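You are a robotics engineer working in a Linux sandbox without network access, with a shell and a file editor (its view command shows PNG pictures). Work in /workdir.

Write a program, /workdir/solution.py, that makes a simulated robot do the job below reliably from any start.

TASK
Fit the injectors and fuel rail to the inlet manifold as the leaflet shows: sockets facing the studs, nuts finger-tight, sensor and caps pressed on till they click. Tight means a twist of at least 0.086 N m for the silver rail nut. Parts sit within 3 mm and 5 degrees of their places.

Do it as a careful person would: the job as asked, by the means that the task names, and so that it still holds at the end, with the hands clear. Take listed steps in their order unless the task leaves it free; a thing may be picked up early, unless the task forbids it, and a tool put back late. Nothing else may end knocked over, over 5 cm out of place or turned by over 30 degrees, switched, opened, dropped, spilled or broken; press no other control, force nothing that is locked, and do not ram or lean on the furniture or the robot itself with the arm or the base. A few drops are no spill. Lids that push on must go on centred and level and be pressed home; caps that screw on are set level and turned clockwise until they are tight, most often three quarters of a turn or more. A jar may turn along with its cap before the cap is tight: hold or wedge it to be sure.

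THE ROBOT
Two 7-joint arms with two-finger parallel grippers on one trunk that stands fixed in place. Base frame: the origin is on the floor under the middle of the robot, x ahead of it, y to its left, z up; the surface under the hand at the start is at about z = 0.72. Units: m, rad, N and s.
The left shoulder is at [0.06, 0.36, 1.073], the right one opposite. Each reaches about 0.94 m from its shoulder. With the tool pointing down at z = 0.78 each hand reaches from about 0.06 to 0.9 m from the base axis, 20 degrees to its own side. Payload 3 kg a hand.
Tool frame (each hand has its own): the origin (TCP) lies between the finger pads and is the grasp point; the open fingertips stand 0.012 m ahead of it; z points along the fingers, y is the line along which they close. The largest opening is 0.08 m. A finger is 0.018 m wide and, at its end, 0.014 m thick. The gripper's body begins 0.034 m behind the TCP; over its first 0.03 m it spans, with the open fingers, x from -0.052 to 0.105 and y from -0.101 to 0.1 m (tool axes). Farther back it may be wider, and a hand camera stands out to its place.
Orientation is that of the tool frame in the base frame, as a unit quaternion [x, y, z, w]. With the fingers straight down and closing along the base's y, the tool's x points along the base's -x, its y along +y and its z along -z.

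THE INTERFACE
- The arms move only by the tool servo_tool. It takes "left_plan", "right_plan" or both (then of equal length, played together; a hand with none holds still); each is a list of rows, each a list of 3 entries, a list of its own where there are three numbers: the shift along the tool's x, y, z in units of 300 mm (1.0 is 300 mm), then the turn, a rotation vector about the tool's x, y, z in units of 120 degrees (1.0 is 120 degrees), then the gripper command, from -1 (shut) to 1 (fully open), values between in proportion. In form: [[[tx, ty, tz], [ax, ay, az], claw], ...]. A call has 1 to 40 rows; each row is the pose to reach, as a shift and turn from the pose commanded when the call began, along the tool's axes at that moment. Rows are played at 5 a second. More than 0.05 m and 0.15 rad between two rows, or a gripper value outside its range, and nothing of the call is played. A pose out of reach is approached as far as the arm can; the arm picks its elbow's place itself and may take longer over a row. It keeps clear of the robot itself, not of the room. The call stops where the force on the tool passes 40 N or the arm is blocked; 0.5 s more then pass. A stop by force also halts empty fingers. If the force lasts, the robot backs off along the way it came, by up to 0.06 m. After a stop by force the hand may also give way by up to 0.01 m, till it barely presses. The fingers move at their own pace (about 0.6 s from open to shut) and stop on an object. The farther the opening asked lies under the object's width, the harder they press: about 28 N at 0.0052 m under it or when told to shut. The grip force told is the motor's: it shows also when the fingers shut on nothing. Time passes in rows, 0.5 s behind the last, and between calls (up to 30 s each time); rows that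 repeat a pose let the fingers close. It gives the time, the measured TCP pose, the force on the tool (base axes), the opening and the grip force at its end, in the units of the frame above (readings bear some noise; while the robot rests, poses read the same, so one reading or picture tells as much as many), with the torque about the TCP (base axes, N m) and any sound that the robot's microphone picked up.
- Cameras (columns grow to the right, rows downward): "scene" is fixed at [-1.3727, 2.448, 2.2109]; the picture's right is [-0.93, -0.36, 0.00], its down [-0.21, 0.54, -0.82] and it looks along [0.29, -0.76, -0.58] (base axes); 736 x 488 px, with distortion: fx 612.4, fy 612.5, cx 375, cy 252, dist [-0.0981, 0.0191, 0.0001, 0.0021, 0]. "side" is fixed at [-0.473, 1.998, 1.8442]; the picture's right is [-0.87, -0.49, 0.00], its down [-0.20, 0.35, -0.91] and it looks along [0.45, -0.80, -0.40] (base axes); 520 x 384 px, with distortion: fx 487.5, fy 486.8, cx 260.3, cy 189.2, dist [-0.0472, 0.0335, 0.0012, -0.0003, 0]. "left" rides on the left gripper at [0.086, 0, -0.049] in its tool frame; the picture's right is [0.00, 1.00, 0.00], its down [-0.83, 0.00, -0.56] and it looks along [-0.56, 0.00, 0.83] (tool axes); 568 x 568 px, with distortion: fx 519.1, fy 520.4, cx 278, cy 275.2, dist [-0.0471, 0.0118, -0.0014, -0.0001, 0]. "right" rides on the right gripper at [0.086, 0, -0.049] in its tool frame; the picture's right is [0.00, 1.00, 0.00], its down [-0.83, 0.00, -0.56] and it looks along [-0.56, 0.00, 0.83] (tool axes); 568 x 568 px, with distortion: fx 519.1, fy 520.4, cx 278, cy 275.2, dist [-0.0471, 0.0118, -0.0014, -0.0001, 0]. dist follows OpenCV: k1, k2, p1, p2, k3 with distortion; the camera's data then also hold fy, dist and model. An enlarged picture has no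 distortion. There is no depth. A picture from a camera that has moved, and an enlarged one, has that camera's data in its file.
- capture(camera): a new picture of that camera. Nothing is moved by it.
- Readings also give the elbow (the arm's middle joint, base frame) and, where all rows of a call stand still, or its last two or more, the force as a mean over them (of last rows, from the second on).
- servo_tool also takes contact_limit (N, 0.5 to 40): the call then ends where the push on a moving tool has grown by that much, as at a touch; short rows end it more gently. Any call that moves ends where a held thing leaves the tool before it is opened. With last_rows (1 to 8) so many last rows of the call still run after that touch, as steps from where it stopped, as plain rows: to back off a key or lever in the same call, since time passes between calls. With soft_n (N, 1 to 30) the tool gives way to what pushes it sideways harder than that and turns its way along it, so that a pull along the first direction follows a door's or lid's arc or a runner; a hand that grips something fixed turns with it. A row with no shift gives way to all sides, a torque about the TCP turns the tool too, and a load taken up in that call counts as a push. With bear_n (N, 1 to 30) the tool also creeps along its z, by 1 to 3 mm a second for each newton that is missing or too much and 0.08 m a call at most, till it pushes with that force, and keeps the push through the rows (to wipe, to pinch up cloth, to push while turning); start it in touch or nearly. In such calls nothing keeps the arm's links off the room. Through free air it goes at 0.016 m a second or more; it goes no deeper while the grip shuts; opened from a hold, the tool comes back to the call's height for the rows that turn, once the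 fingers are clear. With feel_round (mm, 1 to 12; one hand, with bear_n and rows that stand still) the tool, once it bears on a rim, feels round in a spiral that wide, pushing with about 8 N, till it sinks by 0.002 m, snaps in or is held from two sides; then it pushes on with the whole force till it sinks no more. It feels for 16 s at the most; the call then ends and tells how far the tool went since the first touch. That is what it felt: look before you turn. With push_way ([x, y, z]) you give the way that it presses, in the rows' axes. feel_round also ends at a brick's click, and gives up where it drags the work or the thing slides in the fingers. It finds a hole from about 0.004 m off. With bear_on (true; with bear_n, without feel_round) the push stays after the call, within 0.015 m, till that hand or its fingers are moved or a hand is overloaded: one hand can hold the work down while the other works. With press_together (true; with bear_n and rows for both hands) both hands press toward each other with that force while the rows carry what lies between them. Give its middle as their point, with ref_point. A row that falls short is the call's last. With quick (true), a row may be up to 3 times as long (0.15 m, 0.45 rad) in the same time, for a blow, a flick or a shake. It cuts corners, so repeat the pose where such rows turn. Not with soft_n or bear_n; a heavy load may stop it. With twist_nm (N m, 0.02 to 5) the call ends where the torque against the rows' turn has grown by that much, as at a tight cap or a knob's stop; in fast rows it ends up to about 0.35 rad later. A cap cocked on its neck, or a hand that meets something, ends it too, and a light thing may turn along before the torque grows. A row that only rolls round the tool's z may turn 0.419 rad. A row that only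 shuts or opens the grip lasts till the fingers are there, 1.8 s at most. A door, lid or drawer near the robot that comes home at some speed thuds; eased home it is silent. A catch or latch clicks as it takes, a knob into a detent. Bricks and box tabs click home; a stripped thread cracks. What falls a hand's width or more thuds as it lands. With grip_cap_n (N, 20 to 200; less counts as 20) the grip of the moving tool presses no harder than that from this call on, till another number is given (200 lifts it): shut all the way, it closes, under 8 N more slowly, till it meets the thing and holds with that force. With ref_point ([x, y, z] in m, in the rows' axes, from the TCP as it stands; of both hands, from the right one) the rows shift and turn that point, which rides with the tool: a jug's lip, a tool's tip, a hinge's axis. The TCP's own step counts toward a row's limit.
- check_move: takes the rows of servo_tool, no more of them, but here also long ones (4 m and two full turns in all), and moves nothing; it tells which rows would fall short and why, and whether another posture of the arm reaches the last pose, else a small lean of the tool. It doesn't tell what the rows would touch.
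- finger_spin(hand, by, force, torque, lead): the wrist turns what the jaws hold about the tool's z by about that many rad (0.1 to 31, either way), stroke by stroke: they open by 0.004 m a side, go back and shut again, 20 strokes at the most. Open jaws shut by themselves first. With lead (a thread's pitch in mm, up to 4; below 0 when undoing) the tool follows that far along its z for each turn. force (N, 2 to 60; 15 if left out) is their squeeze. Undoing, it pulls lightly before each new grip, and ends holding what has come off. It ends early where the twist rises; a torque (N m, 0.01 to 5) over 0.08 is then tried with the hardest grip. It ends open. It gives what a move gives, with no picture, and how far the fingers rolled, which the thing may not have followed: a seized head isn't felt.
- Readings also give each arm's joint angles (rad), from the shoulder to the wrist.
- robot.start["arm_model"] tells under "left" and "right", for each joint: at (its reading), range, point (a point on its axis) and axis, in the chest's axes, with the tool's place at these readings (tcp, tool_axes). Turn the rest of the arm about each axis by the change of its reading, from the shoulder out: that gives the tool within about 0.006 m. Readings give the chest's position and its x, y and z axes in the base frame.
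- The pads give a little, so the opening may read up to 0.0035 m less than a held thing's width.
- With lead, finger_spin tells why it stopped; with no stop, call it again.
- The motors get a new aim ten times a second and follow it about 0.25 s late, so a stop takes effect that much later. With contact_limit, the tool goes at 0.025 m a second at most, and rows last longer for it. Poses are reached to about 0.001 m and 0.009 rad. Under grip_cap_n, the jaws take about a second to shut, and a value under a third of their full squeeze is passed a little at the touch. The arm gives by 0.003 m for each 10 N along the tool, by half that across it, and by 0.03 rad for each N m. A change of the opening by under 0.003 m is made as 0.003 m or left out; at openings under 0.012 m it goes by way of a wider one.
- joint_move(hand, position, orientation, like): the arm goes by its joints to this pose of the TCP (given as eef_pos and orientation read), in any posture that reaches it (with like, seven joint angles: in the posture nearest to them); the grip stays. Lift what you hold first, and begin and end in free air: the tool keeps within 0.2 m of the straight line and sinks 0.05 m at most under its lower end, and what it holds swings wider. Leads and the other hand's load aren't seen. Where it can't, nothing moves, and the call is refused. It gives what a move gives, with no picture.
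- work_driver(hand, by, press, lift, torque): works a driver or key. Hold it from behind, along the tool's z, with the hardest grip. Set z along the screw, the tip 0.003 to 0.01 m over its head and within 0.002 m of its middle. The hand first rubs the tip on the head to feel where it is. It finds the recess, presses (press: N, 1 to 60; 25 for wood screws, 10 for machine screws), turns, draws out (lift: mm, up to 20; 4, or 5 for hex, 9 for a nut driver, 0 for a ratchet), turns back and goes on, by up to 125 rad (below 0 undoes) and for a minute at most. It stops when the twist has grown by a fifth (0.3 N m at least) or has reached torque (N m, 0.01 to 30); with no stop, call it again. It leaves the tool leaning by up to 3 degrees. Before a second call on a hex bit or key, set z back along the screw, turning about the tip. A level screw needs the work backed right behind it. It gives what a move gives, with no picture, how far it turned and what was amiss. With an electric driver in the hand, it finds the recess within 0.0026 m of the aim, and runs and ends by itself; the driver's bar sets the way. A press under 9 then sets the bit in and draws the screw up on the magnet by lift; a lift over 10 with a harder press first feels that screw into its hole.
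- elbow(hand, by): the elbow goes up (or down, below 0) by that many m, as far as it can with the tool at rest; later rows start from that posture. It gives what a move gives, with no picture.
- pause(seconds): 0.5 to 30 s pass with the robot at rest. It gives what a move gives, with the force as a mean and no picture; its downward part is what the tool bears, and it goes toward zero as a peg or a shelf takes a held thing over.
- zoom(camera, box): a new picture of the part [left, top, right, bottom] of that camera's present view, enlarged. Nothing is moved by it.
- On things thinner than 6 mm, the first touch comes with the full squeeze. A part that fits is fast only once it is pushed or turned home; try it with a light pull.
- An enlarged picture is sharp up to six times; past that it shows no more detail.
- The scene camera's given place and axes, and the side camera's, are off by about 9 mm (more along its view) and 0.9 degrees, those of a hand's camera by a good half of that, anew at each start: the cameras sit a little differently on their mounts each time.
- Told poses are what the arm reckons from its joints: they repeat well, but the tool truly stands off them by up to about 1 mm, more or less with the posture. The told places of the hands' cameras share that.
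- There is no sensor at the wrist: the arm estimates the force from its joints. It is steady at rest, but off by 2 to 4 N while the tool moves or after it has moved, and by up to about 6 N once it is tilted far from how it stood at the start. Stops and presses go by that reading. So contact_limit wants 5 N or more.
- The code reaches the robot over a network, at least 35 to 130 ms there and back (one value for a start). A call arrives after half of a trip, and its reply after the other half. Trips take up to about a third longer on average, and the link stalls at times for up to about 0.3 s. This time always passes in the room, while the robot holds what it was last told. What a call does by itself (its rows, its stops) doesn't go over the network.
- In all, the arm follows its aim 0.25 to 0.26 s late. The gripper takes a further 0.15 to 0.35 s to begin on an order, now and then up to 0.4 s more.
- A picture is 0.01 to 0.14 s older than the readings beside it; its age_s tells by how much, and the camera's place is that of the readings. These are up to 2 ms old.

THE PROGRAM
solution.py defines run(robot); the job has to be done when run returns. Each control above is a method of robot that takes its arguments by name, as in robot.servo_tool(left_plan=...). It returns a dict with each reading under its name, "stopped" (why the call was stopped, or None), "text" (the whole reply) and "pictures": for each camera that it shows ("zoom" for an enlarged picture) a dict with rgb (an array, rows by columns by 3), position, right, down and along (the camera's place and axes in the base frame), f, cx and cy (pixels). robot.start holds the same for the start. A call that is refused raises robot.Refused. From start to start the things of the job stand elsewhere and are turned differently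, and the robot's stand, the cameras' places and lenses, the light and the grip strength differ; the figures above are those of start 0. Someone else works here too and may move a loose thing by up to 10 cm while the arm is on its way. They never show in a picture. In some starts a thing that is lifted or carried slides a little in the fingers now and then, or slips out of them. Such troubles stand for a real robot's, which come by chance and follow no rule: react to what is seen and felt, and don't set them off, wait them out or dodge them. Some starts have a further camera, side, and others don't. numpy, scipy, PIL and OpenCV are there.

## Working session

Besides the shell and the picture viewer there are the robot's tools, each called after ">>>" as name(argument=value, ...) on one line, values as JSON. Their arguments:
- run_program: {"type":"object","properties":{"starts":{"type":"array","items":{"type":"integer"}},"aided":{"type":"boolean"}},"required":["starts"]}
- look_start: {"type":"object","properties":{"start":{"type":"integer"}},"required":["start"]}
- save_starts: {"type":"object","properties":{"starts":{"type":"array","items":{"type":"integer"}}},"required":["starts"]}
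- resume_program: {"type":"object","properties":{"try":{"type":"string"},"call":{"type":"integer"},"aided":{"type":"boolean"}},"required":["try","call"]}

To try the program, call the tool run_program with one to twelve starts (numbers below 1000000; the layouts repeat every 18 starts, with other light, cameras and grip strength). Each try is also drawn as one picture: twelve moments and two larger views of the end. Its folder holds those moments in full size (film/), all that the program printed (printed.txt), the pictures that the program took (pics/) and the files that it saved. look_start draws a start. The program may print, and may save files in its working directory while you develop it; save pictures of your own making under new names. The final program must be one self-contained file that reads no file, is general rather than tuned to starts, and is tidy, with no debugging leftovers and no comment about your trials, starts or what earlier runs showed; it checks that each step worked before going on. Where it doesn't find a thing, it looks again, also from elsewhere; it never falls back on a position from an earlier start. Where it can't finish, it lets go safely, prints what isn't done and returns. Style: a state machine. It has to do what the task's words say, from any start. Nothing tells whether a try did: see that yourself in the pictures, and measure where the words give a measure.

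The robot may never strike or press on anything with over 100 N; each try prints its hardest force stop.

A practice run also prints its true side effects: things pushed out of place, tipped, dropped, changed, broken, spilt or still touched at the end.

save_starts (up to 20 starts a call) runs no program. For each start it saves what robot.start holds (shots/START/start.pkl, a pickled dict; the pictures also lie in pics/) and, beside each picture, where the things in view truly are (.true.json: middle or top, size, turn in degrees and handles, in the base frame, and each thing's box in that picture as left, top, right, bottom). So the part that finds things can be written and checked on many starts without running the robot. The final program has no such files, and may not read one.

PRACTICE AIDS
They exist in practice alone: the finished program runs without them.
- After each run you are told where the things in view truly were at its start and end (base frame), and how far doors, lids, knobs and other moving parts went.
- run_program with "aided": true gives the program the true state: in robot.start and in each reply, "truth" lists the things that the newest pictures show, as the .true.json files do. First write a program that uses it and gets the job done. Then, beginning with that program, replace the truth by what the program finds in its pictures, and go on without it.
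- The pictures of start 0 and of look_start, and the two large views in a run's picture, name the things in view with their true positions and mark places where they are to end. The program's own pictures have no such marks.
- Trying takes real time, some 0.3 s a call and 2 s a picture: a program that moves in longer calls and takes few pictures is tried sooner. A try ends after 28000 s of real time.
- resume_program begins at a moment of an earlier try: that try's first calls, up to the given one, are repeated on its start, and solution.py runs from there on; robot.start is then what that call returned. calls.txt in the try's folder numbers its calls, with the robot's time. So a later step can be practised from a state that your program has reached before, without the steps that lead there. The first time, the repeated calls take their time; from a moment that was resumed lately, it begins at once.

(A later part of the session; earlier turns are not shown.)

```bash
cd /workdir && cat src/e_motion.py
```

```text
# ---------------------------------------------------------------------------------------------
# Reach, room and moves
# ---------------------------------------------------------------------------------------------

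DOWN = pose(np.diag([-1.0, 1.0, -1.0]))
WIDE = 0.08


class Trouble(Exception):
    """A step did not go as planned."""


class Chain:
    """The kinematics of one arm. Every method takes many postures or poses at once."""

    EASY = np.array([0, 0.2, 0, 1.9, 0, 1.2, 0])
    ELBOW_OUT = np.array([-1.1, 0.9, 1.2, 2.1, -1, 1.2, 0])

    def __init__(self, model, chest):
        self.zero = np.array(model['at'])
        self.low, self.high = np.array(model['range']).T
        self.points = apply(chest, model['point'])
        self.axes = unit(model['axis']) @ chest[:3, :3].T
        self.home = chest @ pose(Rotation.from_matrix(np.array(model['tool_axes']).T).as_matrix(), model['tcp'])

    def forward(self, q):
        """The tool's pose, the Jacobian and the joints' places."""
        R, p = np.tile(np.eye(3), (len(q), 1, 1)), np.zeros((len(q), 3))
        points, axes = [], []
        for point, axis, by in zip(self.points, self.axes, (q - self.zero).T[:, :, None, None]):
            points.append(R @ point + p)
            axes.append(R @ axis)
            K = np.cross(np.eye(3), axis)
            R = R @ (np.eye(3) + np.sin(by) * K + (1 - np.cos(by)) * (K @ K))
            p = points[-1] - R @ point
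        T = np.tile(np.eye(4), (len(q), 1, 1))
        T[:, :3, :3], T[:, :3, 3] = R @ self.home[:3, :3], R @ self.home[:3, 3] + p
        points, axes = np.stack(points, 1), np.stack(axes, 1)
        return T, np.concatenate([np.cross(axes, T[:, None, :3, 3] - points), axes], 2).transpose(0, 2, 1), points

    def strains(self, q):
        """For each joint, how ill at ease it is."""
        margin = np.minimum(q - self.low, self.high - q)
        cost = (np.maximum(0.5 - margin, 0) / 0.4) ** 2 + (0.03, 0.03, 0.06, 0.03, 0.06, 0.03, 0.03) * (q - self.EASY) ** 2
        cost[:, 3] += (np.maximum(0.95 - q[:, 3], 0) / 0.4) ** 2
        cost[:, 5] += (np.maximum(0.6 - q[:, 5], 0) / 0.6) ** 2 + (np.maximum(q[:, 5] - 2.2, 0) / 0.4) ** 2
        return cost

    def strain(self, q):
        return self.strains(q).sum(1)

    def pursue(self, q, goals, steps, ease=0.0):
        """Move the joints as little as will reach the goals; give the postures and which have arrived."""
        for k in range(steps + 1):
            T, J, _ = self.forward(q)
            miss = np.hstack([goals[:, :3, 3] - T[:, :3, 3], rotation_vector(goals[:, :3, :3] @ T[:, :3, :3].transpose(0, 2, 1))])
            if k == steps:
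                return q, (norm(miss[:, :3]) < 2 * MM) & (norm(miss[:, 3:]) < 0.01)
            relief = -(self.strains(q + 1e-3) - self.strains(q - 1e-3)) / 2e-3 * ease if ease and k < steps - 3 else 0 * q
            relief = relief / np.maximum(norm(relief) / 0.25, 1)[:, None]
            pull = np.linalg.solve(J @ J.transpose(0, 2, 1) + 2e-4 * np.eye(6), miss[..., None] - J @ relief[..., None])
            by = (J.transpose(0, 2, 1) @ pull)[..., 0] + relief
            q = np.clip(q + by / np.maximum(np.abs(by).max(1, keepdims=True) / 0.5, 1), self.low + 0.06, self.high - 0.06)
            q[:, 3] = np.maximum(q[:, 3], 0.52)

    def solve(self, goals):
        """The easiest postures for tool poses, and their strain; it is infinite out of reach."""
        best, least = np.tile(self.EASY, (len(goals), 1)), np.full(len(goals), np.inf)
        wrist = goals[:, :3, 3] - 0.2 * goals[:, :3, 2] - self.points[0]
        for start in (self.EASY, self.ELBOW_OUT):
            todo = np.flatnonzero((least > 0.5) & (norm(wrist) < 0.82))
            if not len(todo):
                break
            q = np.tile(start, (len(todo), 1))
            q[:, 0] += np.arctan2(wrist[todo, 1], wrist[todo, 0]) * np.sign(self.axes[0, 2])
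            T, J, _ = self.forward(q)
            roll = (rotation_vector(goals[todo, :3, :3] @ T[:, :3, :3].transpose(0, 2, 1)) * J[:, 3:, 6]).sum(1)
            middle = (self.low[6] + self.high[6]) / 2
            q[:, 6] = (roll - middle + math.pi) % (2 * math.pi) + middle - math.pi
            q, arrived = self.pursue(q, goals[todo], 18, ease=0.6)
            strain = np.where(arrived, self.strain(q), np.inf)
            better = strain < least[todo]
            best[todo[better]], least[todo[better]] = q[better], strain[better]
        return best, least

    def follow(self, q, path):
        """The postures along a path of poses, or None if the arm can't follow it smoothly."""
        postures = [q[None]]
        for T in path:
            q, arrived = self.pursue(postures[-1], T[None], 2)
            if not arrived[0] or np.abs(q - postures[-1]).max() > 0.45:
                return None
            postures.append(q)
        return np.vstack(postures)


class Field:
    """The distance to a shape, looked up in a grid."""

    def __init__(self, shape, step, limit):
        self.step, self.low = step, shape.corners.min(0) - limit - step
        axes = [np.arange(low, high, step) for low, high in zip(self.low, shape.corners.max(0) + limit + 2 * step)]
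        grid = np.stack(np.meshgrid(*axes, indexing='ij'), -1)
        self.values = distance(shape.solids, grid.reshape(-1, 3), limit).reshape(grid.shape[:3]).astype(np.float32)

    def least(self, poses, points):
        """For each pose of the shape, its distance to the nearest of the points."""
        result, top = [], np.array(self.values.shape) - 1
        for some in np.array_split(poses, len(poses) // 100 + 1):
            local = (points[None] - some[:, None, :3, 3]).astype(np.float32) @ some[:, :3, :3].astype(np.float32)
            index = np.clip((local - self.low) / self.step + 0.5, 0, top).astype(np.intp)
            result.append(self.values[index[..., 0], index[..., 1], index[..., 2]].min(1))
        return np.concatenate(result)


HAND_FIELD = Field(HAND, 2 * MM, 0.03)
HAND_POINTS = np.vstack([HAND.corners[(HAND.corners[:, 2] > -0.11) | (np.abs(HAND.corners[:, :2]).max(1) > 0.03)],
                         np.array([(x, y, z) for x, z in ((16, -34), (-16, -34), (20, -38), (-20, -38)) for y in range(-80, 81, 10)]) * MM])
FINGER_POINTS = FINGER.skin[(FINGER.skin[:, 1] > 12 * MM) | (FINGER.skin[:, 2] > 5 * MM) | (np.abs(FINGER.skin[:, 0]) > 8 * MM)][::2]
FINGER_POINTS = np.vstack([FINGER_POINTS, FINGER.corners])


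def finger_points(opening):
    """Points on both fingers in the tool frame, for one opening or for each of many."""
    left = FINGER_POINTS + np.multiply.outer(opening, EY / 2)[..., None, :]
    return np.concatenate([left, left * (-1, -1, 1)], -2)


def spread_out(poses, points):
    return points @ poses[:, :3, :3].transpose(0, 2, 1) + poses[:, None, :3, 3]


class Room:
    """How much room the hand has among the things on the bench; the leaflet counts as closer than it is."""

    def __init__(self, bench, without=None):
        self.height, self.solids = bench.height, bench.solids(without)
        things = [(shape, bench.manifold) for shape in (MANIFOLD, RACK, BLOCK) if bench.manifold is not None]
        things += [(part.kind.shape, part.pose) for part in bench.parts if part is not without]
        if bench.leaflet is not None:
            things.append((LEAFLET, bench.leaflet @ shift(-8 * MM)))
            self.solids = self.solids + LEAFLET.placed(things[-1][1])
        points = np.vstack([apply(T, shape.skin) for shape, T in things] + [np.zeros((1, 3))])
        self.points = points[np.unique((points / (5 * MM)).round(), axis=0, return_index=True)[1]]

    def around(self, poses, points, floor=1):
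        """The room round points that ride with each pose; the room over the bench top counts floor times."""
        at = spread_out(poses, points)
        room = distance(self.solids, at.reshape(-1, 3)).reshape(at.shape[:2])
        return np.minimum(room, (at[..., 2] - self.height) * floor).min(1)

    def fingers(self, tools, opening, floor=1):
        return self.around(tools, finger_points(opening), floor)

    def body(self, tools):
        corners = spread_out(tools, HAND.corners)
        low, high = corners.min((0, 1)) - 0.03, corners.max((0, 1)) + 0.03
        near = self.points[((self.points > low) & (self.points < high)).all(1)]
        room = self.around(tools, HAND_POINTS)
        return np.minimum(room, HAND_FIELD.least(tools, near)) if len(near) else room

    def links(self, joints):
        """The room round the wrist and the forearm, given the joints' places."""
        at = joints[:, None, 5] + np.array([0, 0.25, 0.5])[:, None] * (joints[:, None, 3] - joints[:, None, 5])
        room = np.minimum(distance(self.solids, at.reshape(-1, 3), 0.12).reshape(at.shape[:2]), at[..., 2] - self.height)
        return room.min(1) - 0.085


def divided(way, step=0.04, arc=0.13):
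    """Evenly spaced poses along a way, without its first."""
    path = []
    for A, B in zip(way, way[1:]):
        length, swept = gap(A, B)
        count = max(1, math.ceil(length / step), math.ceil(swept / arc))
        path += [between(A, B, (k + 1) / count) for k in range(count)]
    return path


def at_height(T, z):
    return moved(T, max(z - T[2, 3], 0) * EZ)


class Arm:
    """One arm with its gripper and camera."""

    def __init__(self, link, name):
        self.link, self.name = link, name
        start = link.robot.start
        self.chain = Chain(link.model[name], pose(np.array(start['chest axes']).T, start['chest position']))
        self.side = np.sign(self.chain.points[0, 1])
        self.aim = self.opening
        self.camera = None

    @property
    def tool(self):
        reading = self.link.reading
        return pose(Rotation.from_quat(reading[self.name + '_orientation']).as_matrix(), reading[self.name + '_eef_pos'])

    @property
    def joints(self):
        return np.array(self.link.reading[self.name + '_joint angles'])

    @property
    def opening(self):
        return self.link.reading[self.name + '_gripper_width']

    @property
    def force(self):
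        return np.array(self.link.reading[self.name + '_wrist_force'])

    def play(self, path, opening=None, **options):
        """Take the tool through poses that lie close together; give why it stopped, if it did."""
        self.aim = self.aim if opening is None else opening
        for first in range(0, len(path), 40):
            steps = [inverse(self.tool) @ T for T in path[first:first + 40]]
            rows = [[(T[:3, 3] / 0.3).tolist(), (rotation_vector(T) / (120 * DEG)).tolist(),
                     float(np.clip(2 * self.aim / WIDE - 1, -1, 1))] for T in steps]
            if stopped := self.link.call('servo_tool', **{self.name + '_plan': rows}, **options)['stopped']:
                return stopped
        return None

    def go(self, *way, opening=None, step=0.04, rest=0, **options):
        path = divided([self.tool, *way], step)
        return self.play(path + path[-1:] * rest, opening, **options)

    def settle(self, T, within=0.4 * MM):
        """Take up what a move has left short of a pose."""
        for _ in range(3):
            length, swept = gap(self.tool, T)
            if length < within and swept < 12 * within or length > 0.005:
                break
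            self.go(T, rest=1)

    def creep(self, T, limit=8, opening=None):
        """Go slowly toward a pose till something is touched; give how much of the way is left."""
        self.go(T, step=0.005, opening=opening, contact_limit=limit)
        return gap(self.tool, T)[0]

    def push(self, force, **options):
        """Bear straight down."""
        self.play([self.tool] * 6, bear_n=force, push_way=(-self.tool[2, :3]).tolist(), **options)

    def grip(self, opening, **options):
        return self.play([self.tool], opening, **options)

    def look(self, point=None, radius=None):
        """A picture of all that the camera sees, or of what lies within a radius of a point."""
        size = self.link.picture_size
        box = [0, 0, size, size]
        if point is not None:
            x, y, z = apply(inverse(self.tool @ self.camera.mount), point)
            half = np.clip(self.link.focus * radius / z, size / 12, size / 2)
            u, v = np.clip(size / 2 + self.link.focus * np.array([x, y]) / z, half, size - half)
            box = [float(edge) for edge in (u - half, v - half, u + half, v + half)]
        picture = self.link.call('zoom', camera=self.name, box=box)['pictures']['zoom']
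        told = pose(Rotation.from_matrix(np.column_stack([picture[k] for k in ('right', 'down', 'along')])).as_matrix(),
                    picture['position'])
        if self.camera is None:
            self.told_mount = inverse(self.tool) @ told
            self.camera = Camera(self.told_mount)
        return View(picture, self.camera, pose(told @ inverse(self.told_mount), self.tool[:3, 3]), self.opening)

    def has_room(self, path, room, load, opening):
        """Whether the hand, and the points that it carries, keep clear along a path."""
        tools = np.array(divided([self.tool, *path], 0.012, 0.08))
        from_ends = np.minimum(*(norm(tools[:, :3, 3] - T[:3, 3]) for T in (self.tool, tools[-1])))
        clear = np.minimum(room.fingers(tools, opening), room.body(tools))
        if load is not None:
            clear = np.minimum(clear, room.around(tools, load))
        return (clear >= np.minimum(0.25 * from_ends + min(clear[0], clear[-1], 4 * MM) - 2 * MM, 18 * MM)).all()

    def ways(self, goal, posture, bench):
        """Paths to a pose, from low and direct ones to high ones that keep near the robot."""
        start = self.tool
        turning = self.chain.forward(np.linspace(self.joints, posture, 5))[0]
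        if gap(start, goal)[1] < 1.2:
            turning = [between(start, goal, share) for share in np.linspace(0, 1, 5)]
        for rise, fall, pull in ((0, 0, 0), (0.03, 0.03, 0), (0.08, 0.08, 0), (0.14, 0.14, 0), (0.2, 0.2, 0), (0.2, 0.2, 0.1), (0.32, 0.32, 0.05)):
            for level in (False, True) if rise else (False,):
                top = max(start[2, 3], goal[2, 3], bench.height + rise + 0.08)
                A = at_height(start, top if level else min(start[2, 3] + rise, top))
                B = at_height(goal, top if level else min(goal[2, 3] + fall, top))
                middle = [pose(R, A[:3, 3] + share * (B[:3, 3] - A[:3, 3]) - pull * math.sin(math.pi * share) * EX)
                          for R, share in zip(turning[1:4], (0.25, 0.5, 0.75))]
                way = [start, A, *middle, B, goal]
                yield evenly([T for T, before in zip(way, [None] + way) if before is None or sum(gap(T, before)) > 1e-4])

    def travel(self, goal, bench, part=None, opening=None):
        """Go to a pose through free air, holding a part or not."""
        room = Room(bench, part)
        load = None if part is None else apply(inverse(self.tool) @ part.pose, part.kind.shape.skin[::3])
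        width = max(self.opening, opening or 0)
        (posture,), (strain,) = self.chain.solve(goal[None])
        if not np.isfinite(strain):
            raise Trouble('a pose is out of reach')
        for leeway in (0.5, np.inf):
            options = []
            for path in self.ways(goal, posture, bench):
                postures = self.chain.follow(self.joints, path) if self.has_room(path, room, load, width) else None
                if postures is not None and room.links(self.chain.forward(postures)[2]).min() > 0:
                    options.append((self.chain.strain(postures[-1:])[0] - strain, path))
                    if options[-1][0] < 0.5 or len(options) > 3:
                        break
            excess, path = min(options, key=lambda option: option[0], default=(np.inf, None))
            if excess < leeway:
                if stopped := self.play(path + path[-1:], opening):
                    raise Trouble(stopped)
                if gap(self.tool, goal)[0] < 0.012 and gap(self.tool, goal)[1] < 0.05:
                    return
            if leeway < np.inf:
                self.change_posture(goal, posture, bench)
        raise Trouble('there is no free way')

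    def change_posture(self, goal, posture, bench):
        """Rise, and go by the joints to a place above a pose, in the posture that suits it."""
        def aloft(T):
            return pose(T, (np.clip(T[0, 3], 0.42, 0.62), T[1, 3], max(T[2, 3], bench.height + 0.28)))
        if stopped := self.go(at_height(self.tool, bench.height + 0.2), aloft(self.tool)):
            raise Trouble(stopped)
        way, like = divided([goal, aloft(goal)]), posture[None]
        for T in way:
            like, _ = self.chain.pursue(like, T[None], 3)
        likes = np.vstack([like, self.chain.solve(aloft(goal)[None])[0]])
        downs = [self.chain.follow(q, [*way[::-1], goal]) for q in likes]
        like = likes[np.argmin([np.inf if down is None else self.chain.strain(down).max() for down in downs])]
        T = self.chain.forward(like[None])[0][0]
        if stopped := self.link.call('joint_move', hand=self.name, position=T[:3, 3].tolist(), like=like.tolist(),
                                     orientation=Rotation.from_matrix(T[:3, :3]).as_quat().tolist())['stopped']:
            raise Trouble(stopped)

    def viewpoint(self, point, distances, slant, heading, bench):
        """The tool pose from which to see a point, as near to a wished slant and heading as is easy."""
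        options = list(itertools.product(distances, slant + np.array([0, -15, 15, 30]) * DEG, heading + np.arange(-5, 7) * 20 * DEG))
        tools = np.array([shift(*point) @ turn(h * EZ) @ turn(-s * EY) @ pose(np.column_stack([EY, EX, -EZ])) @ shift(z=-d)
                          @ inverse(self.camera.mount) for d, s, h in options])
        postures, cost = self.chain.solve(tools)
        room = Room(bench)
        clear = np.minimum.reduce([room.fingers(tools, WIDE), room.body(tools), room.links(self.chain.forward(postures)[2])])
        cost += [4 * abs(d - distances[0]) + 2.5 * abs(s - slant) + 1.5 * abs(h - heading) for d, s, h in options]
        cost[clear < 0.025] = np.inf
        for k in np.argsort(cost)[:np.isfinite(cost).sum()]:
            eye = (tools[k] @ self.camera.mount)[:3, 3]
            if not hidden(room.solids, eye, (point + unit(eye - point) * 0.03)[None])[0]:
                return tools[k]
        return None


def evenly(way):
    """Poses along a way, about one row of the arm apart."""
    fine = [way[0]] + divided(way, 0.005, 0.016)
    gone = np.cumsum([0] + [max(length / 0.04, swept / 0.125) for length, swept in map(gap, fine, fine[1:])])
    marks = np.linspace(0, gone[-1], math.ceil(gone[-1] + 1e-6) + 1)[1:]
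    return [fine[min(k, len(fine) - 1)] for k in np.searchsorted(gone, marks)]


class Link:
    """The robot, with the newest of its readings."""

    def __init__(self, robot):
        self.robot, self.reading = robot, dict(robot.start)
        self.model = robot.start['arm_model']
        picture = robot.start['pictures']['left']
        self.picture_size, self.focus = min(picture['rgb'].shape[:2]), picture['f']
        self.clicks = 0

    def call(self, control, **arguments):
        try:
            reply = getattr(self.robot, control)(**arguments)
        except self.robot.Refused as refusal:
            raise Trouble(f'{control} was refused: {refusal}') from None
        self.reading.update(reply)
        self.clicks += any(sound in str(reply.get('heard')) for sound in ('snap', 'click'))
        return reply
```

```bash
cd /workdir && cat src/f_plan.py
```

```text
# ---------------------------------------------------------------------------------------------
# Grips, and the route of a part to its seat
# ---------------------------------------------------------------------------------------------

@dataclass(eq=False)
class Seat:
    """A place in the manifold's frame where a part goes straight down by some way till it is home (mm)."""
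    kind: Kind
    spot: tuple
    height: float
    way: float
    final: bool = True
    part: Part = None

    def home(self, bench):
        return bench.manifold @ shift(*np.array([*self.spot, self.height]) * MM)

    @property
    def shape(self):
        return MANIFOLD if self.final else RACK if self.kind is INJECTOR else BLOCK

    @property
    def sunk(self):
        """How much of the part ends up inside a hole."""
        return self.way * MM if self.kind in (SEAL, INJECTOR, SENSOR) else 0.0


def leaflet_seats():
    return ([Seat(SEAL, spot, 56.5, 4) for spot in BOSSES] + [Seat(INJECTOR, spot, 44.5, 24) for spot in BOSSES]
            + [Seat(SPACER, spot, 109, 46) for spot in STUDS] + [Seat(RAIL, (0, 0), 115, 16)]
            + [Seat(NUT, spot, 143, 12) for spot in STUDS]
            + [Seat(RED_CAP, VALVE, 143, 12), Seat(YELLOW_CAP, NIPPLE, 72, 12), Seat(SENSOR, PORT, 67.5, 13)])


HOLDERS = [Seat(INJECTOR, spot, 6, 24, False) for spot in RACK_HOLES] + [Seat(SENSOR, BLOCK_HOLE, 7, 13, False)]

# Where the pads may bear (mm): across a width, between two heights on the z of a frame in the part.
Hold = namedtuple('Hold', 'width low high levels azimuths breadth toll frame', defaults=[(0,), (0,), 0, np.eye(4)])
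ACROSS = [middle + by for middle in (90, 270) for by in (-45, -30, -20, -12, -6, 0, 6, 12, 20, 30, 45)] + [0, 180]
HOLDS = {
    SEAL: [Hold(19, 0.5, 11.5, (6, 9, 11.5, 14.5, 16))],
    SPACER: [Hold(17, 0.5, 29.5, (10, 17, 23, 28))],
    NUT: [Hold(13, 2, 11, (6.5, 9, 12, 14), breadth=(-3, 3))],
    RED_CAP: [Hold(15, 0.5, 16.5, (8, 11, 14, 17, 20))],
    YELLOW_CAP: [Hold(15, 0.5, 16.5, (8, 11, 14, 17, 20))],
    INJECTOR: [Hold(17, 24, 66.5, (28, 33, 38), ACROSS), Hold(17, 24, 66.5, (56, 62), (0, 180)),
               Hold(30.5, 51, 61.5, (56, 59), (90, 270), frame=shift(-6.75 * MM)),
               Hold(9.1, 2, 24, (13,), ACROSS, toll=2), Hold(11.4, 67, 78, (77,), ACROSS, toll=2),
               Hold(11.8, 9, 21, (17, 20, 23), (90, 270), (-5, 0, 5), 1, shift(z=56.2 * MM) @ turn(-90 * DEG * EY))],
    SENSOR: [Hold(21.8, 15, 27, (21, 24, 27, 30), (0, 180), (-6, 0, 6)),
             Hold(37.9, 17.5, 26.5, (22, 25, 28), (90, 270), (-5, 0, 5), frame=shift(-7 * MM))],
    RAIL: [Hold(18.8, 13, 26, (21, 24), (90, 270), (-8, 0, 8), abs(y) / 40, shift(y=y * MM)) for y in (0, -12, 12)],
}
TILTS = np.array([0, 12, 24, 36, 48, 63, 70, 80, 90, 105, 120, 135, 155, 180]) * DEG
BACK_OFF = 0.06
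Grips = namedtuple('Grips', 'tools widths costs depths')
Hop = namedtuple('Hop', 'arm part grip width opening pick lift target seat cost')


@cache
def grips_of(kind):
    """The ways to hold a part: the tool's pose in its frame, the width, the cost and the fingers' lowest point."""
    found = []
    for width, low, high, levels, azimuths, breadth, toll, frame in HOLDS[kind]:
        lines = np.array([(u, 0, z) for u in breadth for z in np.arange(low, high, 0.25)]) * MM
        for tilt, level, bite in itertools.product([*TILTS, *-TILTS[1:-1]], levels, (9, 6.5, 4.5, 3, *[0] * (len(breadth) > 2))):
            T = shift(z=level * MM) @ turn(tilt * EY) @ DOWN @ shift(z=(bite - 12) * MM)
            u, _, z = apply(inverse(T), lines).T / MM
            inside = np.minimum(9 - np.abs(u), 8.5 - np.abs(z - 3.5))
            length = 0.25 * (inside > 0.8).sum() / len(breadth)
            if length > 2.5 and inside.max() > 2.2 and (bite == 9 or abs(math.sin(tilt)) > 0.7):
                cost = (4.5 / length) ** 2 + (2.6 / inside.max()) ** 2 + 0.25 * abs(math.sin(tilt)) + toll
                found += [(frame @ turn(azimuth * DEG * EZ) @ T, width * MM, cost) for azimuth in azimuths]
    tools, widths, costs = map(np.array, zip(*found))
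    free = HAND_FIELD.least(tools, kind.shape.skin) > 3.5 * MM
    for back in (0, 12 * MM, 24 * MM):
        points = spread_out(tools @ shift(z=-back), finger_points(widths + 5 * MM))
        free &= distance(kind.shape.solids, points.reshape(-1, 3)).reshape(len(tools), -1).min(1) > (0.3 if kind is NUT else 1.8) * MM
    return Grips(tools[free], widths[free], costs[free], spread_out(tools[free], FINGER.corners)[..., 2].min(1))


def likenesses(kind, T):
    """The poses in which a part looks as it does in T."""
    poses = T @ spins(kind.symmetry)
    if kind.reversible:
        poses = np.vstack([poses, poses @ shift(z=2 * kind.shape.middle[2]) @ turn(math.pi * EX)])
    return poses


def risen(poses, by):
    poses = poses.copy()
    poses[:, :3, 3] += by
    return poses


def tightness(room, least, snug):
    """What it costs to have only so much room."""
    return np.where(room > least, (snug / np.maximum(room, 1e-6)) ** 2, np.inf)


def add_costs(cost, *tests):
    """Add to the costs what each test says of those that are still finite."""
    for test in tests:
        if len(left := np.flatnonzero(np.isfinite(cost))):
            cost[left] += test(left)
    return cost


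class Planner:
    """Finds the next hop of a part: to its seat if a grip allows, else to a holder or a free spot first."""

    def __init__(self, bench, arms, part, shunned=()):
        self.bench, self.arms, self.part, self.kind = bench, arms, part, part.kind
        self.room, self.grips = Room(bench, part), grips_of(part.kind)
        self.shunned = shunned

    def upright(self, poses):
        """For each pose of the part and each grip, whether the hand comes from above and clears the bench."""
        rows = np.einsum('pj,gjk->pgk', poses[:, 2], self.grips.tools)
        possible = (np.abs(rows[..., 1]) < 0.4) & (rows[..., 2] < -0.15)
        low = np.minimum((rows[possible, :3] @ HAND.corners.T).min(1) - 3 * MM, (rows[possible, :3] @ FINGER.corners.T).min(1))
        possible[possible] = low + rows[possible, 3] > self.bench.height + 0.5 * MM
        return possible

    def blocked(self, tools, openings, way):
        """Infinite where the hand can't move by a way, else zero."""
        cost = np.zeros(len(tools))
        for share in (0.3, 1.0):
            there = risen(tools, share * way)
            add_costs(cost, lambda k: np.where(self.room.body(there[k]) > 2 * MM, 0, np.inf),
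                      lambda k: np.where(self.room.fingers(there[k], openings[k], floor=2) > 1.2 * MM, 0, np.inf))
        return cost

    def narrowness(self, tools, openings):
        """The cost of the hand's standing in poses, and of backing out of them."""
        return add_costs(np.zeros(len(tools)), lambda k: tightness(self.room.body(tools[k]), 2 * MM, 5.5 * MM),
                         lambda k: tightness(self.room.fingers(tools[k], openings[k], floor=2), 1.2 * MM, 2 * MM),
                         lambda k: self.blocked(tools[k], openings[k], -tools[k, :3, 2] * BACK_OFF))

    def effort(self, arm, tools):
        postures, strain = arm.chain.solve(tools)
        across = np.maximum(-arm.side * tools[:, 1, 3] - 0.15, 0)
        return np.where(self.room.links(arm.chain.forward(postures)[2]) > 0, strain + 8 * across, np.inf)

    def picks(self, T, tools, widths, standing):
        """The costs of taking the part with some tool poses, with the openings to come with and the ways to lift it."""
        openings = widths + 5 * MM
        cost = self.narrowness(tools, openings) + 3 * np.abs(tools[:, 2, 1]) + 1.5
        least = self.room.fingers(tools, openings, floor=9)
        for margin, relief in ((8 * MM, 1.0), (14 * MM, 0.5)):
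            wider = (self.room.fingers(tools, widths + margin, floor=9) > np.minimum(least - 0.1 * MM, margin / 3)) & (openings > widths + margin / 2)
            openings, cost = np.where(wider, widths + margin, openings), cost - relief * wider
        lifts = np.tile(0.04 * EZ, (len(tools), 1))
        stuck = np.isinf(add_costs(cost.copy(), lambda k: self.blocked(tools[k], widths[k], lifts[k])))
        stuck |= not standing and self.room.around(risen(np.array([T] * 3), np.outer((0.01, 0.02, 0.03), EZ)), self.kind.shape.skin).min() < -2 * MM
        lifts[stuck] = -tools[stuck, :3, 2] * 0.05
        cost[stuck] += np.inf if standing else 0.5
        for failed in self.shunned:
            cost += 2.0 * (norm(tools[:, :3, 3] - failed[:3, 3]) < 12 * MM) * (np.einsum('nij,ij->n', tools[:, :3, :3], failed[:3, :3]) > 2.9)
        return cost, openings, lifts

    def hops(self, T, standing, targets, seat, bound):
        """The best hops from a pose to some others that cost less than a bound, cheapest first."""
        grips, poses, best = self.grips, likenesses(self.kind, T), {}
        can_pick, can_place = self.upright(poses), self.upright(targets)
        static = grips.costs + np.where(can_pick.any(0) & can_place.any(0), 0, np.inf)
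        if seat:
            static[grips.depths < seat.sunk + 1.2 * MM] = np.inf
        if seat and seat.final:
            static += (5 if self.kind is not NUT else 1e4) * (1 + grips.tools[:, 2, 2])
        order = np.argsort(static)[:(static < bound).sum()]
        size = max(4, 400 // max(len(poses), len(targets)))
        for chunk in (order[first:first + size] for first in range(0, len(order), size)):
            if static[chunk[0]] + 0.8 > min([bound] + [hop.cost for hop in best.values()]):
                break
            p, g = np.nonzero(can_pick[:, chunk])
            taking = poses[p] @ grips.tools[chunk[g]]
            base, openings, lifts = self.picks(T, taking, grips.widths[chunk[g]], standing)
            for arm in self.arms:
                turning = norm(rotation_vector(inverse(arm.tool) @ taking))
                cost = add_costs(base + static[chunk[g]] + 0.15 * turning, lambda k: self.effort(arm, taking[k]))
                taken = {g[k]: k for k in np.argsort(cost)[:(cost < bound).sum()][::-1]}
                t, h = np.nonzero(can_place[:, chunk] & np.isin(np.arange(len(chunk)), list(taken)))
                placing, widths = targets[t] @ grips.tools[chunk[h]], grips.widths[chunk[h]]
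                total = add_costs(np.array([cost[taken[k]] for k in h]), lambda k: self.effort(arm, placing[k]),
                                  lambda k: self.narrowness(placing[k], widths[k] + 6 * MM),
                                  lambda k: self.blocked(placing[k], widths[k], EZ * ((seat.way if seat else 0) + 25) * MM))
                for k in np.flatnonzero(total < bound):
                    j = taken[h[k]]
                    hop = Hop(arm, self.part, grips.tools[chunk[h[k]]], widths[k], openings[j], taking[j], lifts[j], targets[t[k]],
                              seat, total[k] + 0.15 * gap(taking[j], placing[k])[1])
                    best[t[k]] = min(hop, best.get(t[k], hop), key=lambda hop: hop.cost)
        return sorted(best.values(), key=lambda hop: hop.cost)

    def free_spots(self):
        """Two places on the bench with room all round, which both arms reach."""
        spots = np.array([(x, y, self.bench.height) for x in np.arange(0.40, 0.62, 0.03) for y in np.arange(-0.24, 0.25, 0.04)])
        room = distance(self.room.solids, spots + 0.01 * EZ, 0.3) - self.kind.shape.radius
        cost = 20 * np.maximum(0.07 - room, 0) + 2 * np.abs(spots[:, 1]) + 3 * np.abs(spots[:, 0] - 0.47)
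        order = [k for k in np.argsort(cost) if room[k] > 0.015]
        return [spots[k] for k in order[:1]] + [spots[k] for k in order if norm(spots[k] - spots[order[0]]) > 0.1][:1]

    def stops(self, T, standing, spots):
        """Where the part may be put down on its way: sets of poses, each with its holder or None."""
        for holder in HOLDERS if not standing else ():
            home = holder.home(self.bench)
            if holder.kind is self.kind and self.room.around(risen(home[None], 0.035 * EZ), self.kind.shape.skin)[0] > 4 * MM:
                yield home @ spins(12), holder
        rests = sorted(self.kind.rests, key=lambda rest: -rest[2, :3] @ T[2, :3])
        for rest, spot in itertools.product(rests, self.free_spots()) if spots else ():
            yield shift(*spot) @ spins(8) @ rest, None

    def route(self, T, seat, standing=False, spots=1, bound=40):
        """The first hop of a cheap route from a pose to a seat, with the cost of the whole route; or None."""
        found = self.hops(T, standing, seat.home(self.bench) @ spins(ROUND if self.kind.symmetry > 1 else 1), seat, bound)[:1]
        usual = 5.0 if self.kind in (INJECTOR, SENSOR) else 1.0
        for targets, holder in self.stops(T, standing, spots):
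            ahead = 2.5 if holder else 4.0 + usual
            least = min([bound] + [hop.cost for hop in found])
            if least < ahead + (4.0 if holder else 3.0):
                continue
            for hop in self.hops(T, standing, targets, holder, least - ahead)[:3 if holder else 6]:
                toll = 1.5 if holder else 3.0
                if rest := self.route(hop.target, seat, bool(holder), 0 if holder else spots - 1, least - hop.cost - toll):
                    found.append(hop._replace(cost=hop.cost + rest.cost + toll))
                    least = found[-1].cost
                    if rest.cost + toll < ahead + 2:
                        break
        return min(found, key=lambda hop: hop.cost, default=None)
```

```bash
cd /workdir && cat src/g_job.py
```

```text
# ---------------------------------------------------------------------------------------------
# The job
# ---------------------------------------------------------------------------------------------

SWEEP = [(0.46, 0.14, 0.42), (0.67, 0.14, 0.3), (0.67, 0.47, 0.3), (0.46, 0.47, 0.42)]     # x, y and pitch
SECOND_SWEEP = [(0.36, 0.30, 0.3), (0.56, 0.0, 0.1), (0.74, 0.25, 0.45), (0.70, 0.60, 0.45), (0.42, 0.62, 0.2)]
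SNAPPING = (RED_CAP, YELLOW_CAP, SENSOR)
PITCH, THREAD = 1.25 * MM, 7.5 * MM         # a nut slides on till it is so far above its seat
TWIST = 0.13                                # N m, half as much again as is asked
HOVER = 15 * MM
PATIENCE = 90                               # states for one seat


class Job:
    """The state machine. Each state is a method that gives the next one, or raises Trouble."""

    def __init__(self, robot):
        self.link = Link(robot)
        self.arms = [Arm(self.link, name) for name in ('left', 'right')]
        self.bench = Bench()
        self.seats = leaflet_seats()
        self.arm = self.arms[0]         # the one at work
        self.views = []
        self.seat = self.hop = None
        self.held = None                # the part in the hand
        self.home = None                # the tool's pose with that part in its place
        self.sought = None              # where a lost part was last
        self.shunned = []               # tool poses that have failed
        self.reviewed = set()
        self.patience = PATIENCE

    def run(self):
        state = self.survey
        while state is not None:
            self.patience -= 1
            try:
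                state = state() if self.patience > 0 else self.give_up()
            except Trouble as trouble:
                print(f'Trouble in {state.__name__}: {trouble}')
                self.patience -= 3
                state = self.recover

    # ----- helpers -----

    def use(self, arm):
        if arm is not self.arm:
            self.park()
            self.arm = arm
        return arm

    def park(self):
        self.arm.travel(pose(DOWN, (0.42, 0.5 * self.arm.side, 1.1)), self.bench)

    def sweep(self, stations):
        """Wide views from above the bench."""
        for arm in self.arms:
            for x, y, pitch in stations:
                tool = pose(DOWN @ turn(pitch * EY), (x, y * arm.side, 1.12))
                if np.isfinite(arm.chain.solve(tool[None])[1][0]):
                    self.use(arm).travel(tool, self.bench, opening=WIDE)
                    yield arm.look()

    def views_of(self, point, arms, directions, distances=(0.3, 0.38, 0.46), radius=None):
        """Views of a point from some slants and headings, each by the first arm that can take it."""
        for slant, heading in directions:
            for arm in arms:
                if (tool := arm.viewpoint(point, distances, slant * DEG, heading * DEG, self.bench)) is not None:
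                    self.use(arm).travel(tool, self.bench, opening=WIDE)
                    yield arm.look(point if radius else None, radius)
                    break

    def nearest_arms(self, point):
        return sorted(self.arms, key=lambda arm: -arm.side * point[1] - 0.1 * (arm is self.arm))

    def planner(self, part, arms=None):
        return Planner(self.bench, arms or self.arms, part, self.shunned)

    def follow_hand(self):
        self.held.pose = self.arm.tool @ inverse(self.hop.grip)

    def is_holding(self):
        return self.arm.opening > max(self.arm.aim + 0.7 * MM, 0.4 * self.hop.width)

    def lose(self, part):
        self.bench.forget(part)
        self.sought, self.held = part.point, None

    def height_left(self):
        return self.arm.tool[2, 3] - self.home[2, 3]

    # ----- finding things -----

    def survey(self):
        """Find the bench top, the manifold and the leaflet."""
        bench = self.bench
        for stations in (SWEEP, SECOND_SWEEP):
            self.views += self.sweep(stations)
            bench.find_outline(self.views)
            bench.manifold = bench.find_large(MANIFOLD, PLATE, self.views, [0.02])
            if bench.manifold is not None:
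                bench.leaflet = bench.find_large(LEAFLET, PAPER, self.views, [0.05, 0.12, 0.2])
                return self.calibrate
        return self.give_up

    def calibrate(self):
        """Measure the manifold's place and the cameras' mounts together, then find the parts."""
        bench, fits = self.bench, []
        for arm in self.arms[::-1]:
            views = list(self.views_of(apply(bench.manifold, (0.01, 0, 0.06)), [arm], ((35, -65), (5, -10), (45, 0), (35, 65))))
            self.views += views
            if views:
                fits.append((*fit_edges(MANIFOLD, bench.manifold, views, (10, 10, 3, 0, 0, 3), 8 * MM, calibrate=True), arm, views))
        if not fits:
            return self.give_up
        best = max(fits, key=lambda fit: fit[1])[0]
        agreeing = [T for T, *_ in fits if gap(T, best)[0] < 2.5 * MM]
        for T, _, arm, views in fits:
            if gap(T, best)[0] >= 2.5 * MM:
                arm.camera.mount = arm.told_mount
                fit_edges(MANIFOLD, best, views, (1, 1, 1, 0, 0, 0.2), 10 * MM, calibrate=True)
        bench.manifold = between(agreeing[0], agreeing[-1], 0.5)
        bench.height = bench.manifold[2, 3] + 0.5 * MM
        bench.scan(self.views)
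        self.views = None
        return self.choose

    def search(self):
        """Look round, first where it was last, till a part for the next seat is found."""
        def around(point, directions):
            return self.views_of(point, self.nearest_arms(point), directions) if point is not None else ()
        middle, views = apply(self.bench.manifold, (0.01, 0, 0.03)), []
        sought, self.sought = self.sought, None
        for view in itertools.chain(around(sought, ((10, 0), (30, 70), (30, -70))), self.sweep(SWEEP),
                                    around(middle, ((0, 0), (25, 100), (25, -100), (15, 180))), self.sweep(SECOND_SWEEP)):
            views = views[-2:] + [view]
            self.bench.scan(views, views[-1:])
            if not self.bench.missing(self.seat.kind) or len(views) > 2 and self.bench.loose(self.seat.kind):
                return self.choose
        raise Trouble(f'no {self.seat.kind.name} is to be seen')

    # ----- moving a part -----

    def choose(self):
        """Take the leaflet's next seat, and plan a hop for one of the parts that fit it."""
        seat = next((seat for seat in self.seats if seat.part is None), None)
        if seat is not self.seat:
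            self.seat, self.shunned, self.patience = seat, [], PATIENCE
        if (seat is None or seat.kind is RAIL) and seat not in self.reviewed:
            return self.review
        if seat is None:
            return self.finish
        parts = self.bench.loose(seat.kind)
        if not parts:
            return self.search
        if self.hop is not None and self.hop.part in parts and not self.shunned:
            parts = [self.hop.part]
        hops = [hop for part in parts if (hop := self.planner(part).route(part.pose, seat, part.standing))]
        if not hops:
            return self.inspect if not all(part.inspected for part in parts) else self.give_up
        self.hop = (max if seat.kind is INJECTOR and not self.shunned else min)(hops, key=lambda hop: hop.cost)
        return self.approach

    def close_views(self, part, arms):
        shape = part.kind.shape
        return list(self.views_of(apply(part.pose, shape.middle), arms, ((30, 60), (30, -60)), (0.2, 0.26, 0.32), shape.radius + 0.025))

    def inspect(self):
        """Look closely at a part for which no grip was found."""
        part = next(part for part in self.bench.loose(self.seat.kind) if not part.inspected)
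        seen = self.bench.refit(part, self.close_views(part, self.nearest_arms(part.point)))
        if seen is None or seen.trust < 0.12:
            self.lose(part)
            return self.search
        part.pose, part.views, part.inspected = seen.pose, seen.views, True
        return self.choose

    def approach(self):
        """Bring the open hand before the part, and look whether it lies as thought."""
        hop, bench = self.hop, self.bench
        arm, part, shape = self.use(hop.arm), hop.part, hop.part.kind.shape
        unsure = not part.standing and bench.leans(part.kind, part.pose) and not part.inspected
        views = self.close_views(part, [arm]) if unsure else []
        self.shunned.append(hop.pick)
        arm.travel(hop.pick @ shift(z=-BACK_OFF), bench, opening=hop.opening)
        self.shunned.pop()
        seen = bench.refit(part, views + [arm.look(apply(part.pose, shape.middle), shape.radius + 0.02)])
        if seen is None or seen.trust < 0.12:
            self.lose(part)
            return self.search
        strayed = norm(seen.point - part.point)
        part.pose, part.views, part.inspected = seen.pose, seen.views, True
        hops = self.planner(part, [arm]).hops(part.pose, part.standing, hop.target[None], hop.seat, 40)
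        if not hops:
            return self.choose
        self.hop = hops[0]
        length, swept = gap(arm.tool, self.hop.pick @ shift(z=-BACK_OFF))
        return self.pick if length < 0.015 and swept < 0.25 and strayed < 6 * MM else self.approach

    def pick(self):
        hop, arm, part = self.hop, self.arm, self.hop.part
        self.shunned.append(hop.pick)
        near = hop.pick @ shift(z=-0.016)
        arm.go(hop.pick @ shift(z=-0.05), opening=hop.opening)
        if arm.creep(near, 10) > 4 * MM:
            raise Trouble('the hand has met something')
        arm.settle(near)
        if arm.creep(hop.pick) > 2.5 * MM:
            raise Trouble('the fingers have met something')
        x, _, z = apply(inverse(hop.pick), arm.tool[:3, 3])
        arm.grip(hop.width - 6 * MM if part.kind is SEAL else 0)
        if not self.is_holding() or not -(6.8 if part.kind is SEAL else 3.5) * MM < arm.opening - hop.width < 2.5 * MM:
            arm.grip(hop.opening)
            raise Trouble(f'the grip on the {part.kind.name} is wrong')
        self.hop, self.held = hop._replace(grip=hop.grip @ shift(x, 0, z)), part
        part.standing, part.inspected, part.views = False, False, []
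        if arm.creep(moved(arm.tool, hop.lift), 15) > 8 * MM:
            raise Trouble(f'the {part.kind.name} is caught')
        self.shunned.pop()
        return self.carry

    def carry(self):
        """Hold the part over its target, and see there how both really stand."""
        hop, arm, part, bench = self.hop, self.arm, self.held, self.bench
        self.follow_hand()
        if not self.is_holding():
            raise Trouble(f'the {part.kind.name} has slipped out')
        over = moved(hop.target @ hop.grip, ((hop.seat.way * MM if hop.seat else 0) + HOVER) * EZ)
        arm.travel(over, bench, part)
        self.follow_hand()
        view = arm.look(apply(part.pose, 0.4 * part.kind.shape.middle), max(0.045, part.kind.shape.radius + 0.01))
        self.hop = hop._replace(grip=inverse(bench.in_hand(part, view)) @ view.tool)
        self.follow_hand()
        if not self.is_holding():
            raise Trouble(f'the {part.kind.name} has slipped out')
        drift = bench.drift(view, hop.seat.shape) if hop.seat else np.zeros(3)
        self.home = moved(hop.target @ self.hop.grip, drift)
        length, swept = gap(hop.grip, self.hop.grip)
        if length > 5 * MM or swept > 6 * DEG:
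            return self.carry
        return self.insert if hop.seat else self.put_down

    def put_down(self):
        self.arm.creep(moved(self.home, -2 * MM * EZ), 6)
        return self.release

    def insert(self):
        """Lower the part into its seat, feeling for the hole if it lands on the rim."""
        arm, seat = self.arm, self.hop.seat
        above = moved(self.home, (seat.way + 3) * MM * EZ)
        arm.creep(above)
        arm.settle(above)
        clicks, enough = self.link.clicks, THREAD + 1.8 * MM if seat.kind is NUT else 2 * MM
        arm.creep(moved(self.home, -2 * MM * EZ), 6)
        snaps = seat.final and seat.kind in SNAPPING
        if self.height_left() > enough + 1.5 * MM * snaps:
            arm.push(10, feel_round=4)
            if self.height_left() > enough:
                arm.creep(moved(arm.tool, -(self.height_left() + 2 * MM) * EZ), 8)
        if self.height_left() > enough + 1.5 * MM * snaps or not self.is_holding():
            raise Trouble(f'the {seat.kind.name} does not go in')
        for force in (14, 22, 30) if snaps else ():
            if self.link.clicks == clicks:
                arm.push(force)
        self.held.clicked = self.link.clicks > clicks
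        if seat.kind is NUT:
            self.held.pose = moved(self.hop.target, THREAD * EZ)
            self.home = moved(self.home, np.clip(self.height_left() - THREAD, -1.5 * MM, 1.5 * MM) * EZ)
            return self.tighten
        return self.release

    def tighten(self):
        """Run the nut down, keeping the fingers level with it, till it has twice withstood the twist."""
        arm, nut = self.arm, self.hop.part
        self.held, above, firm = None, nut.pose[2, 3] - self.hop.target[2, 3], 0
        for stint in range(8):
            if stint or arm.aim > 0:
                level = pose(swing(arm.tool[:3, 2], self.home[:3, 2]) @ arm.tool, self.home[:3, 3] + max(above, 0) * EZ)
                arm.creep(level)
                arm.settle(level)
            reply = self.link.call('finger_spin', hand=arm.name, by=15.5, lead=PITCH / MM, torque=TWIST)
            arm.aim = arm.opening
            above -= float(reply.get('fingers rolled', 0)) / (2 * math.pi) * PITCH
            firm = firm + 1 if any(word in (reply['stopped'] or '') for word in ('twist', 'too hard')) else 0
            if firm == 2 or above < -5 * MM:
                break
        nut.clicked = firm == 2
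        return self.release

    def release(self):
        hop, arm = self.hop, self.arm
        part = hop.part
        if self.held is not None:
            arm.grip(hop.width + 7 * MM)
        self.held, part.pose, part.standing = None, hop.target, hop.seat is not None
        arm.go(arm.tool @ shift(z=-0.015), step=0.008)
        arm.go(arm.tool @ shift(z=0.015 - BACK_OFF), step=0.025, rest=1)
        return self.check if hop.seat and hop.seat.final else self.choose

    # ----- checking -----

    def check(self):
        """See that the part sits in its seat."""
        seat, part, bench = self.seat, self.hop.part, self.bench
        view = self.arm.look(apply(part.pose, part.kind.shape.middle), max(0.04, part.kind.shape.radius + 0.01))
        verdict = self.verdict(seat, part, [view])
        if verdict == 'gone':
            return self.search
        if verdict == 'in place' and (part.clicked or part.kind not in (*SNAPPING, NUT)):
            seat.part, part.fitted = part, True
            return self.choose
        print(f'The {part.kind.name} is not home yet')
        if part.kind is NUT and norm((part.pose - self.hop.target)[:2, 3]) < 3 * MM and part.pose[2, 3] < self.hop.target[2, 3] + THREAD + 2 * MM:
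            return self.tighten
        return self.choose

    def verdict(self, seat, part, views):
        """Whether views show a part 'in place', 'amiss' or 'gone'; what is known of it follows suit."""
        home = moved(part.pose, self.bench.drift(views[0], MANIFOLD))
        seen = self.bench.near_seat(part, home, views)
        if seen is None:
            self.lose(part)
            return 'gone'
        length = norm(apply(seen, part.kind.key) - apply(home, part.kind.key))
        swept = gap(seen, home)[1] if part.kind.symmetry == 1 else angle(seen[:3, 2], home[:3, 2]) / 2
        if length < 2.8 * MM and swept < 4.5 * DEG:
            return 'in place'
        part.pose, part.views, part.standing = seen, views, True
        return 'amiss'

    def review(self):
        """Look over what has been fitted, before the rail covers it and again at the end."""
        self.reviewed.add(self.seat)
        return self.choose

    # ----- trouble and the end -----

    def recover(self):
        """Get clear, and take up the job again from what the hand still holds."""
        arm = self.arm
        if self.held is not None:
            self.follow_hand()
            if self.is_holding():
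                arm.creep(moved(arm.tool, (0.06 if self.hop.seat else 0.03) * EZ), 15)
                return self.carry
            self.lose(self.held)
            self.sought = arm.tool[:3, 3] * (1, 1, 0) + self.bench.height * EZ
        if arm.tool[2, 3] < self.bench.height + 0.2:
            arm.creep(arm.tool @ shift(z=-0.05), 15)
        if self.views is not None:
            return self.survey
        return self.choose if self.sought is None else self.search

    def finish(self):
        self.park()
        print('The job is done.')

    def give_up(self):
        """Set down what is held, take the hand clear, and say what is left."""
        try:
            if self.held is not None and self.is_holding():
                self.arm.creep(moved(self.arm.tool, -0.3 * EZ), 6)
                self.arm.grip(self.hop.width + 7 * MM)
            self.arm.creep(self.arm.tool @ shift(z=-0.05), 15)
            self.park()
        except Trouble as trouble:
            print(f'The hand could not be parked: {trouble}')
        left = Counter(seat.kind.name for seat in self.seats if seat.part is None)
        print('Not done:', ', '.join(f'{count} x {name}' for name, count in left.items()) or 'the last look')


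def run(robot):
    Job(robot).run()
```

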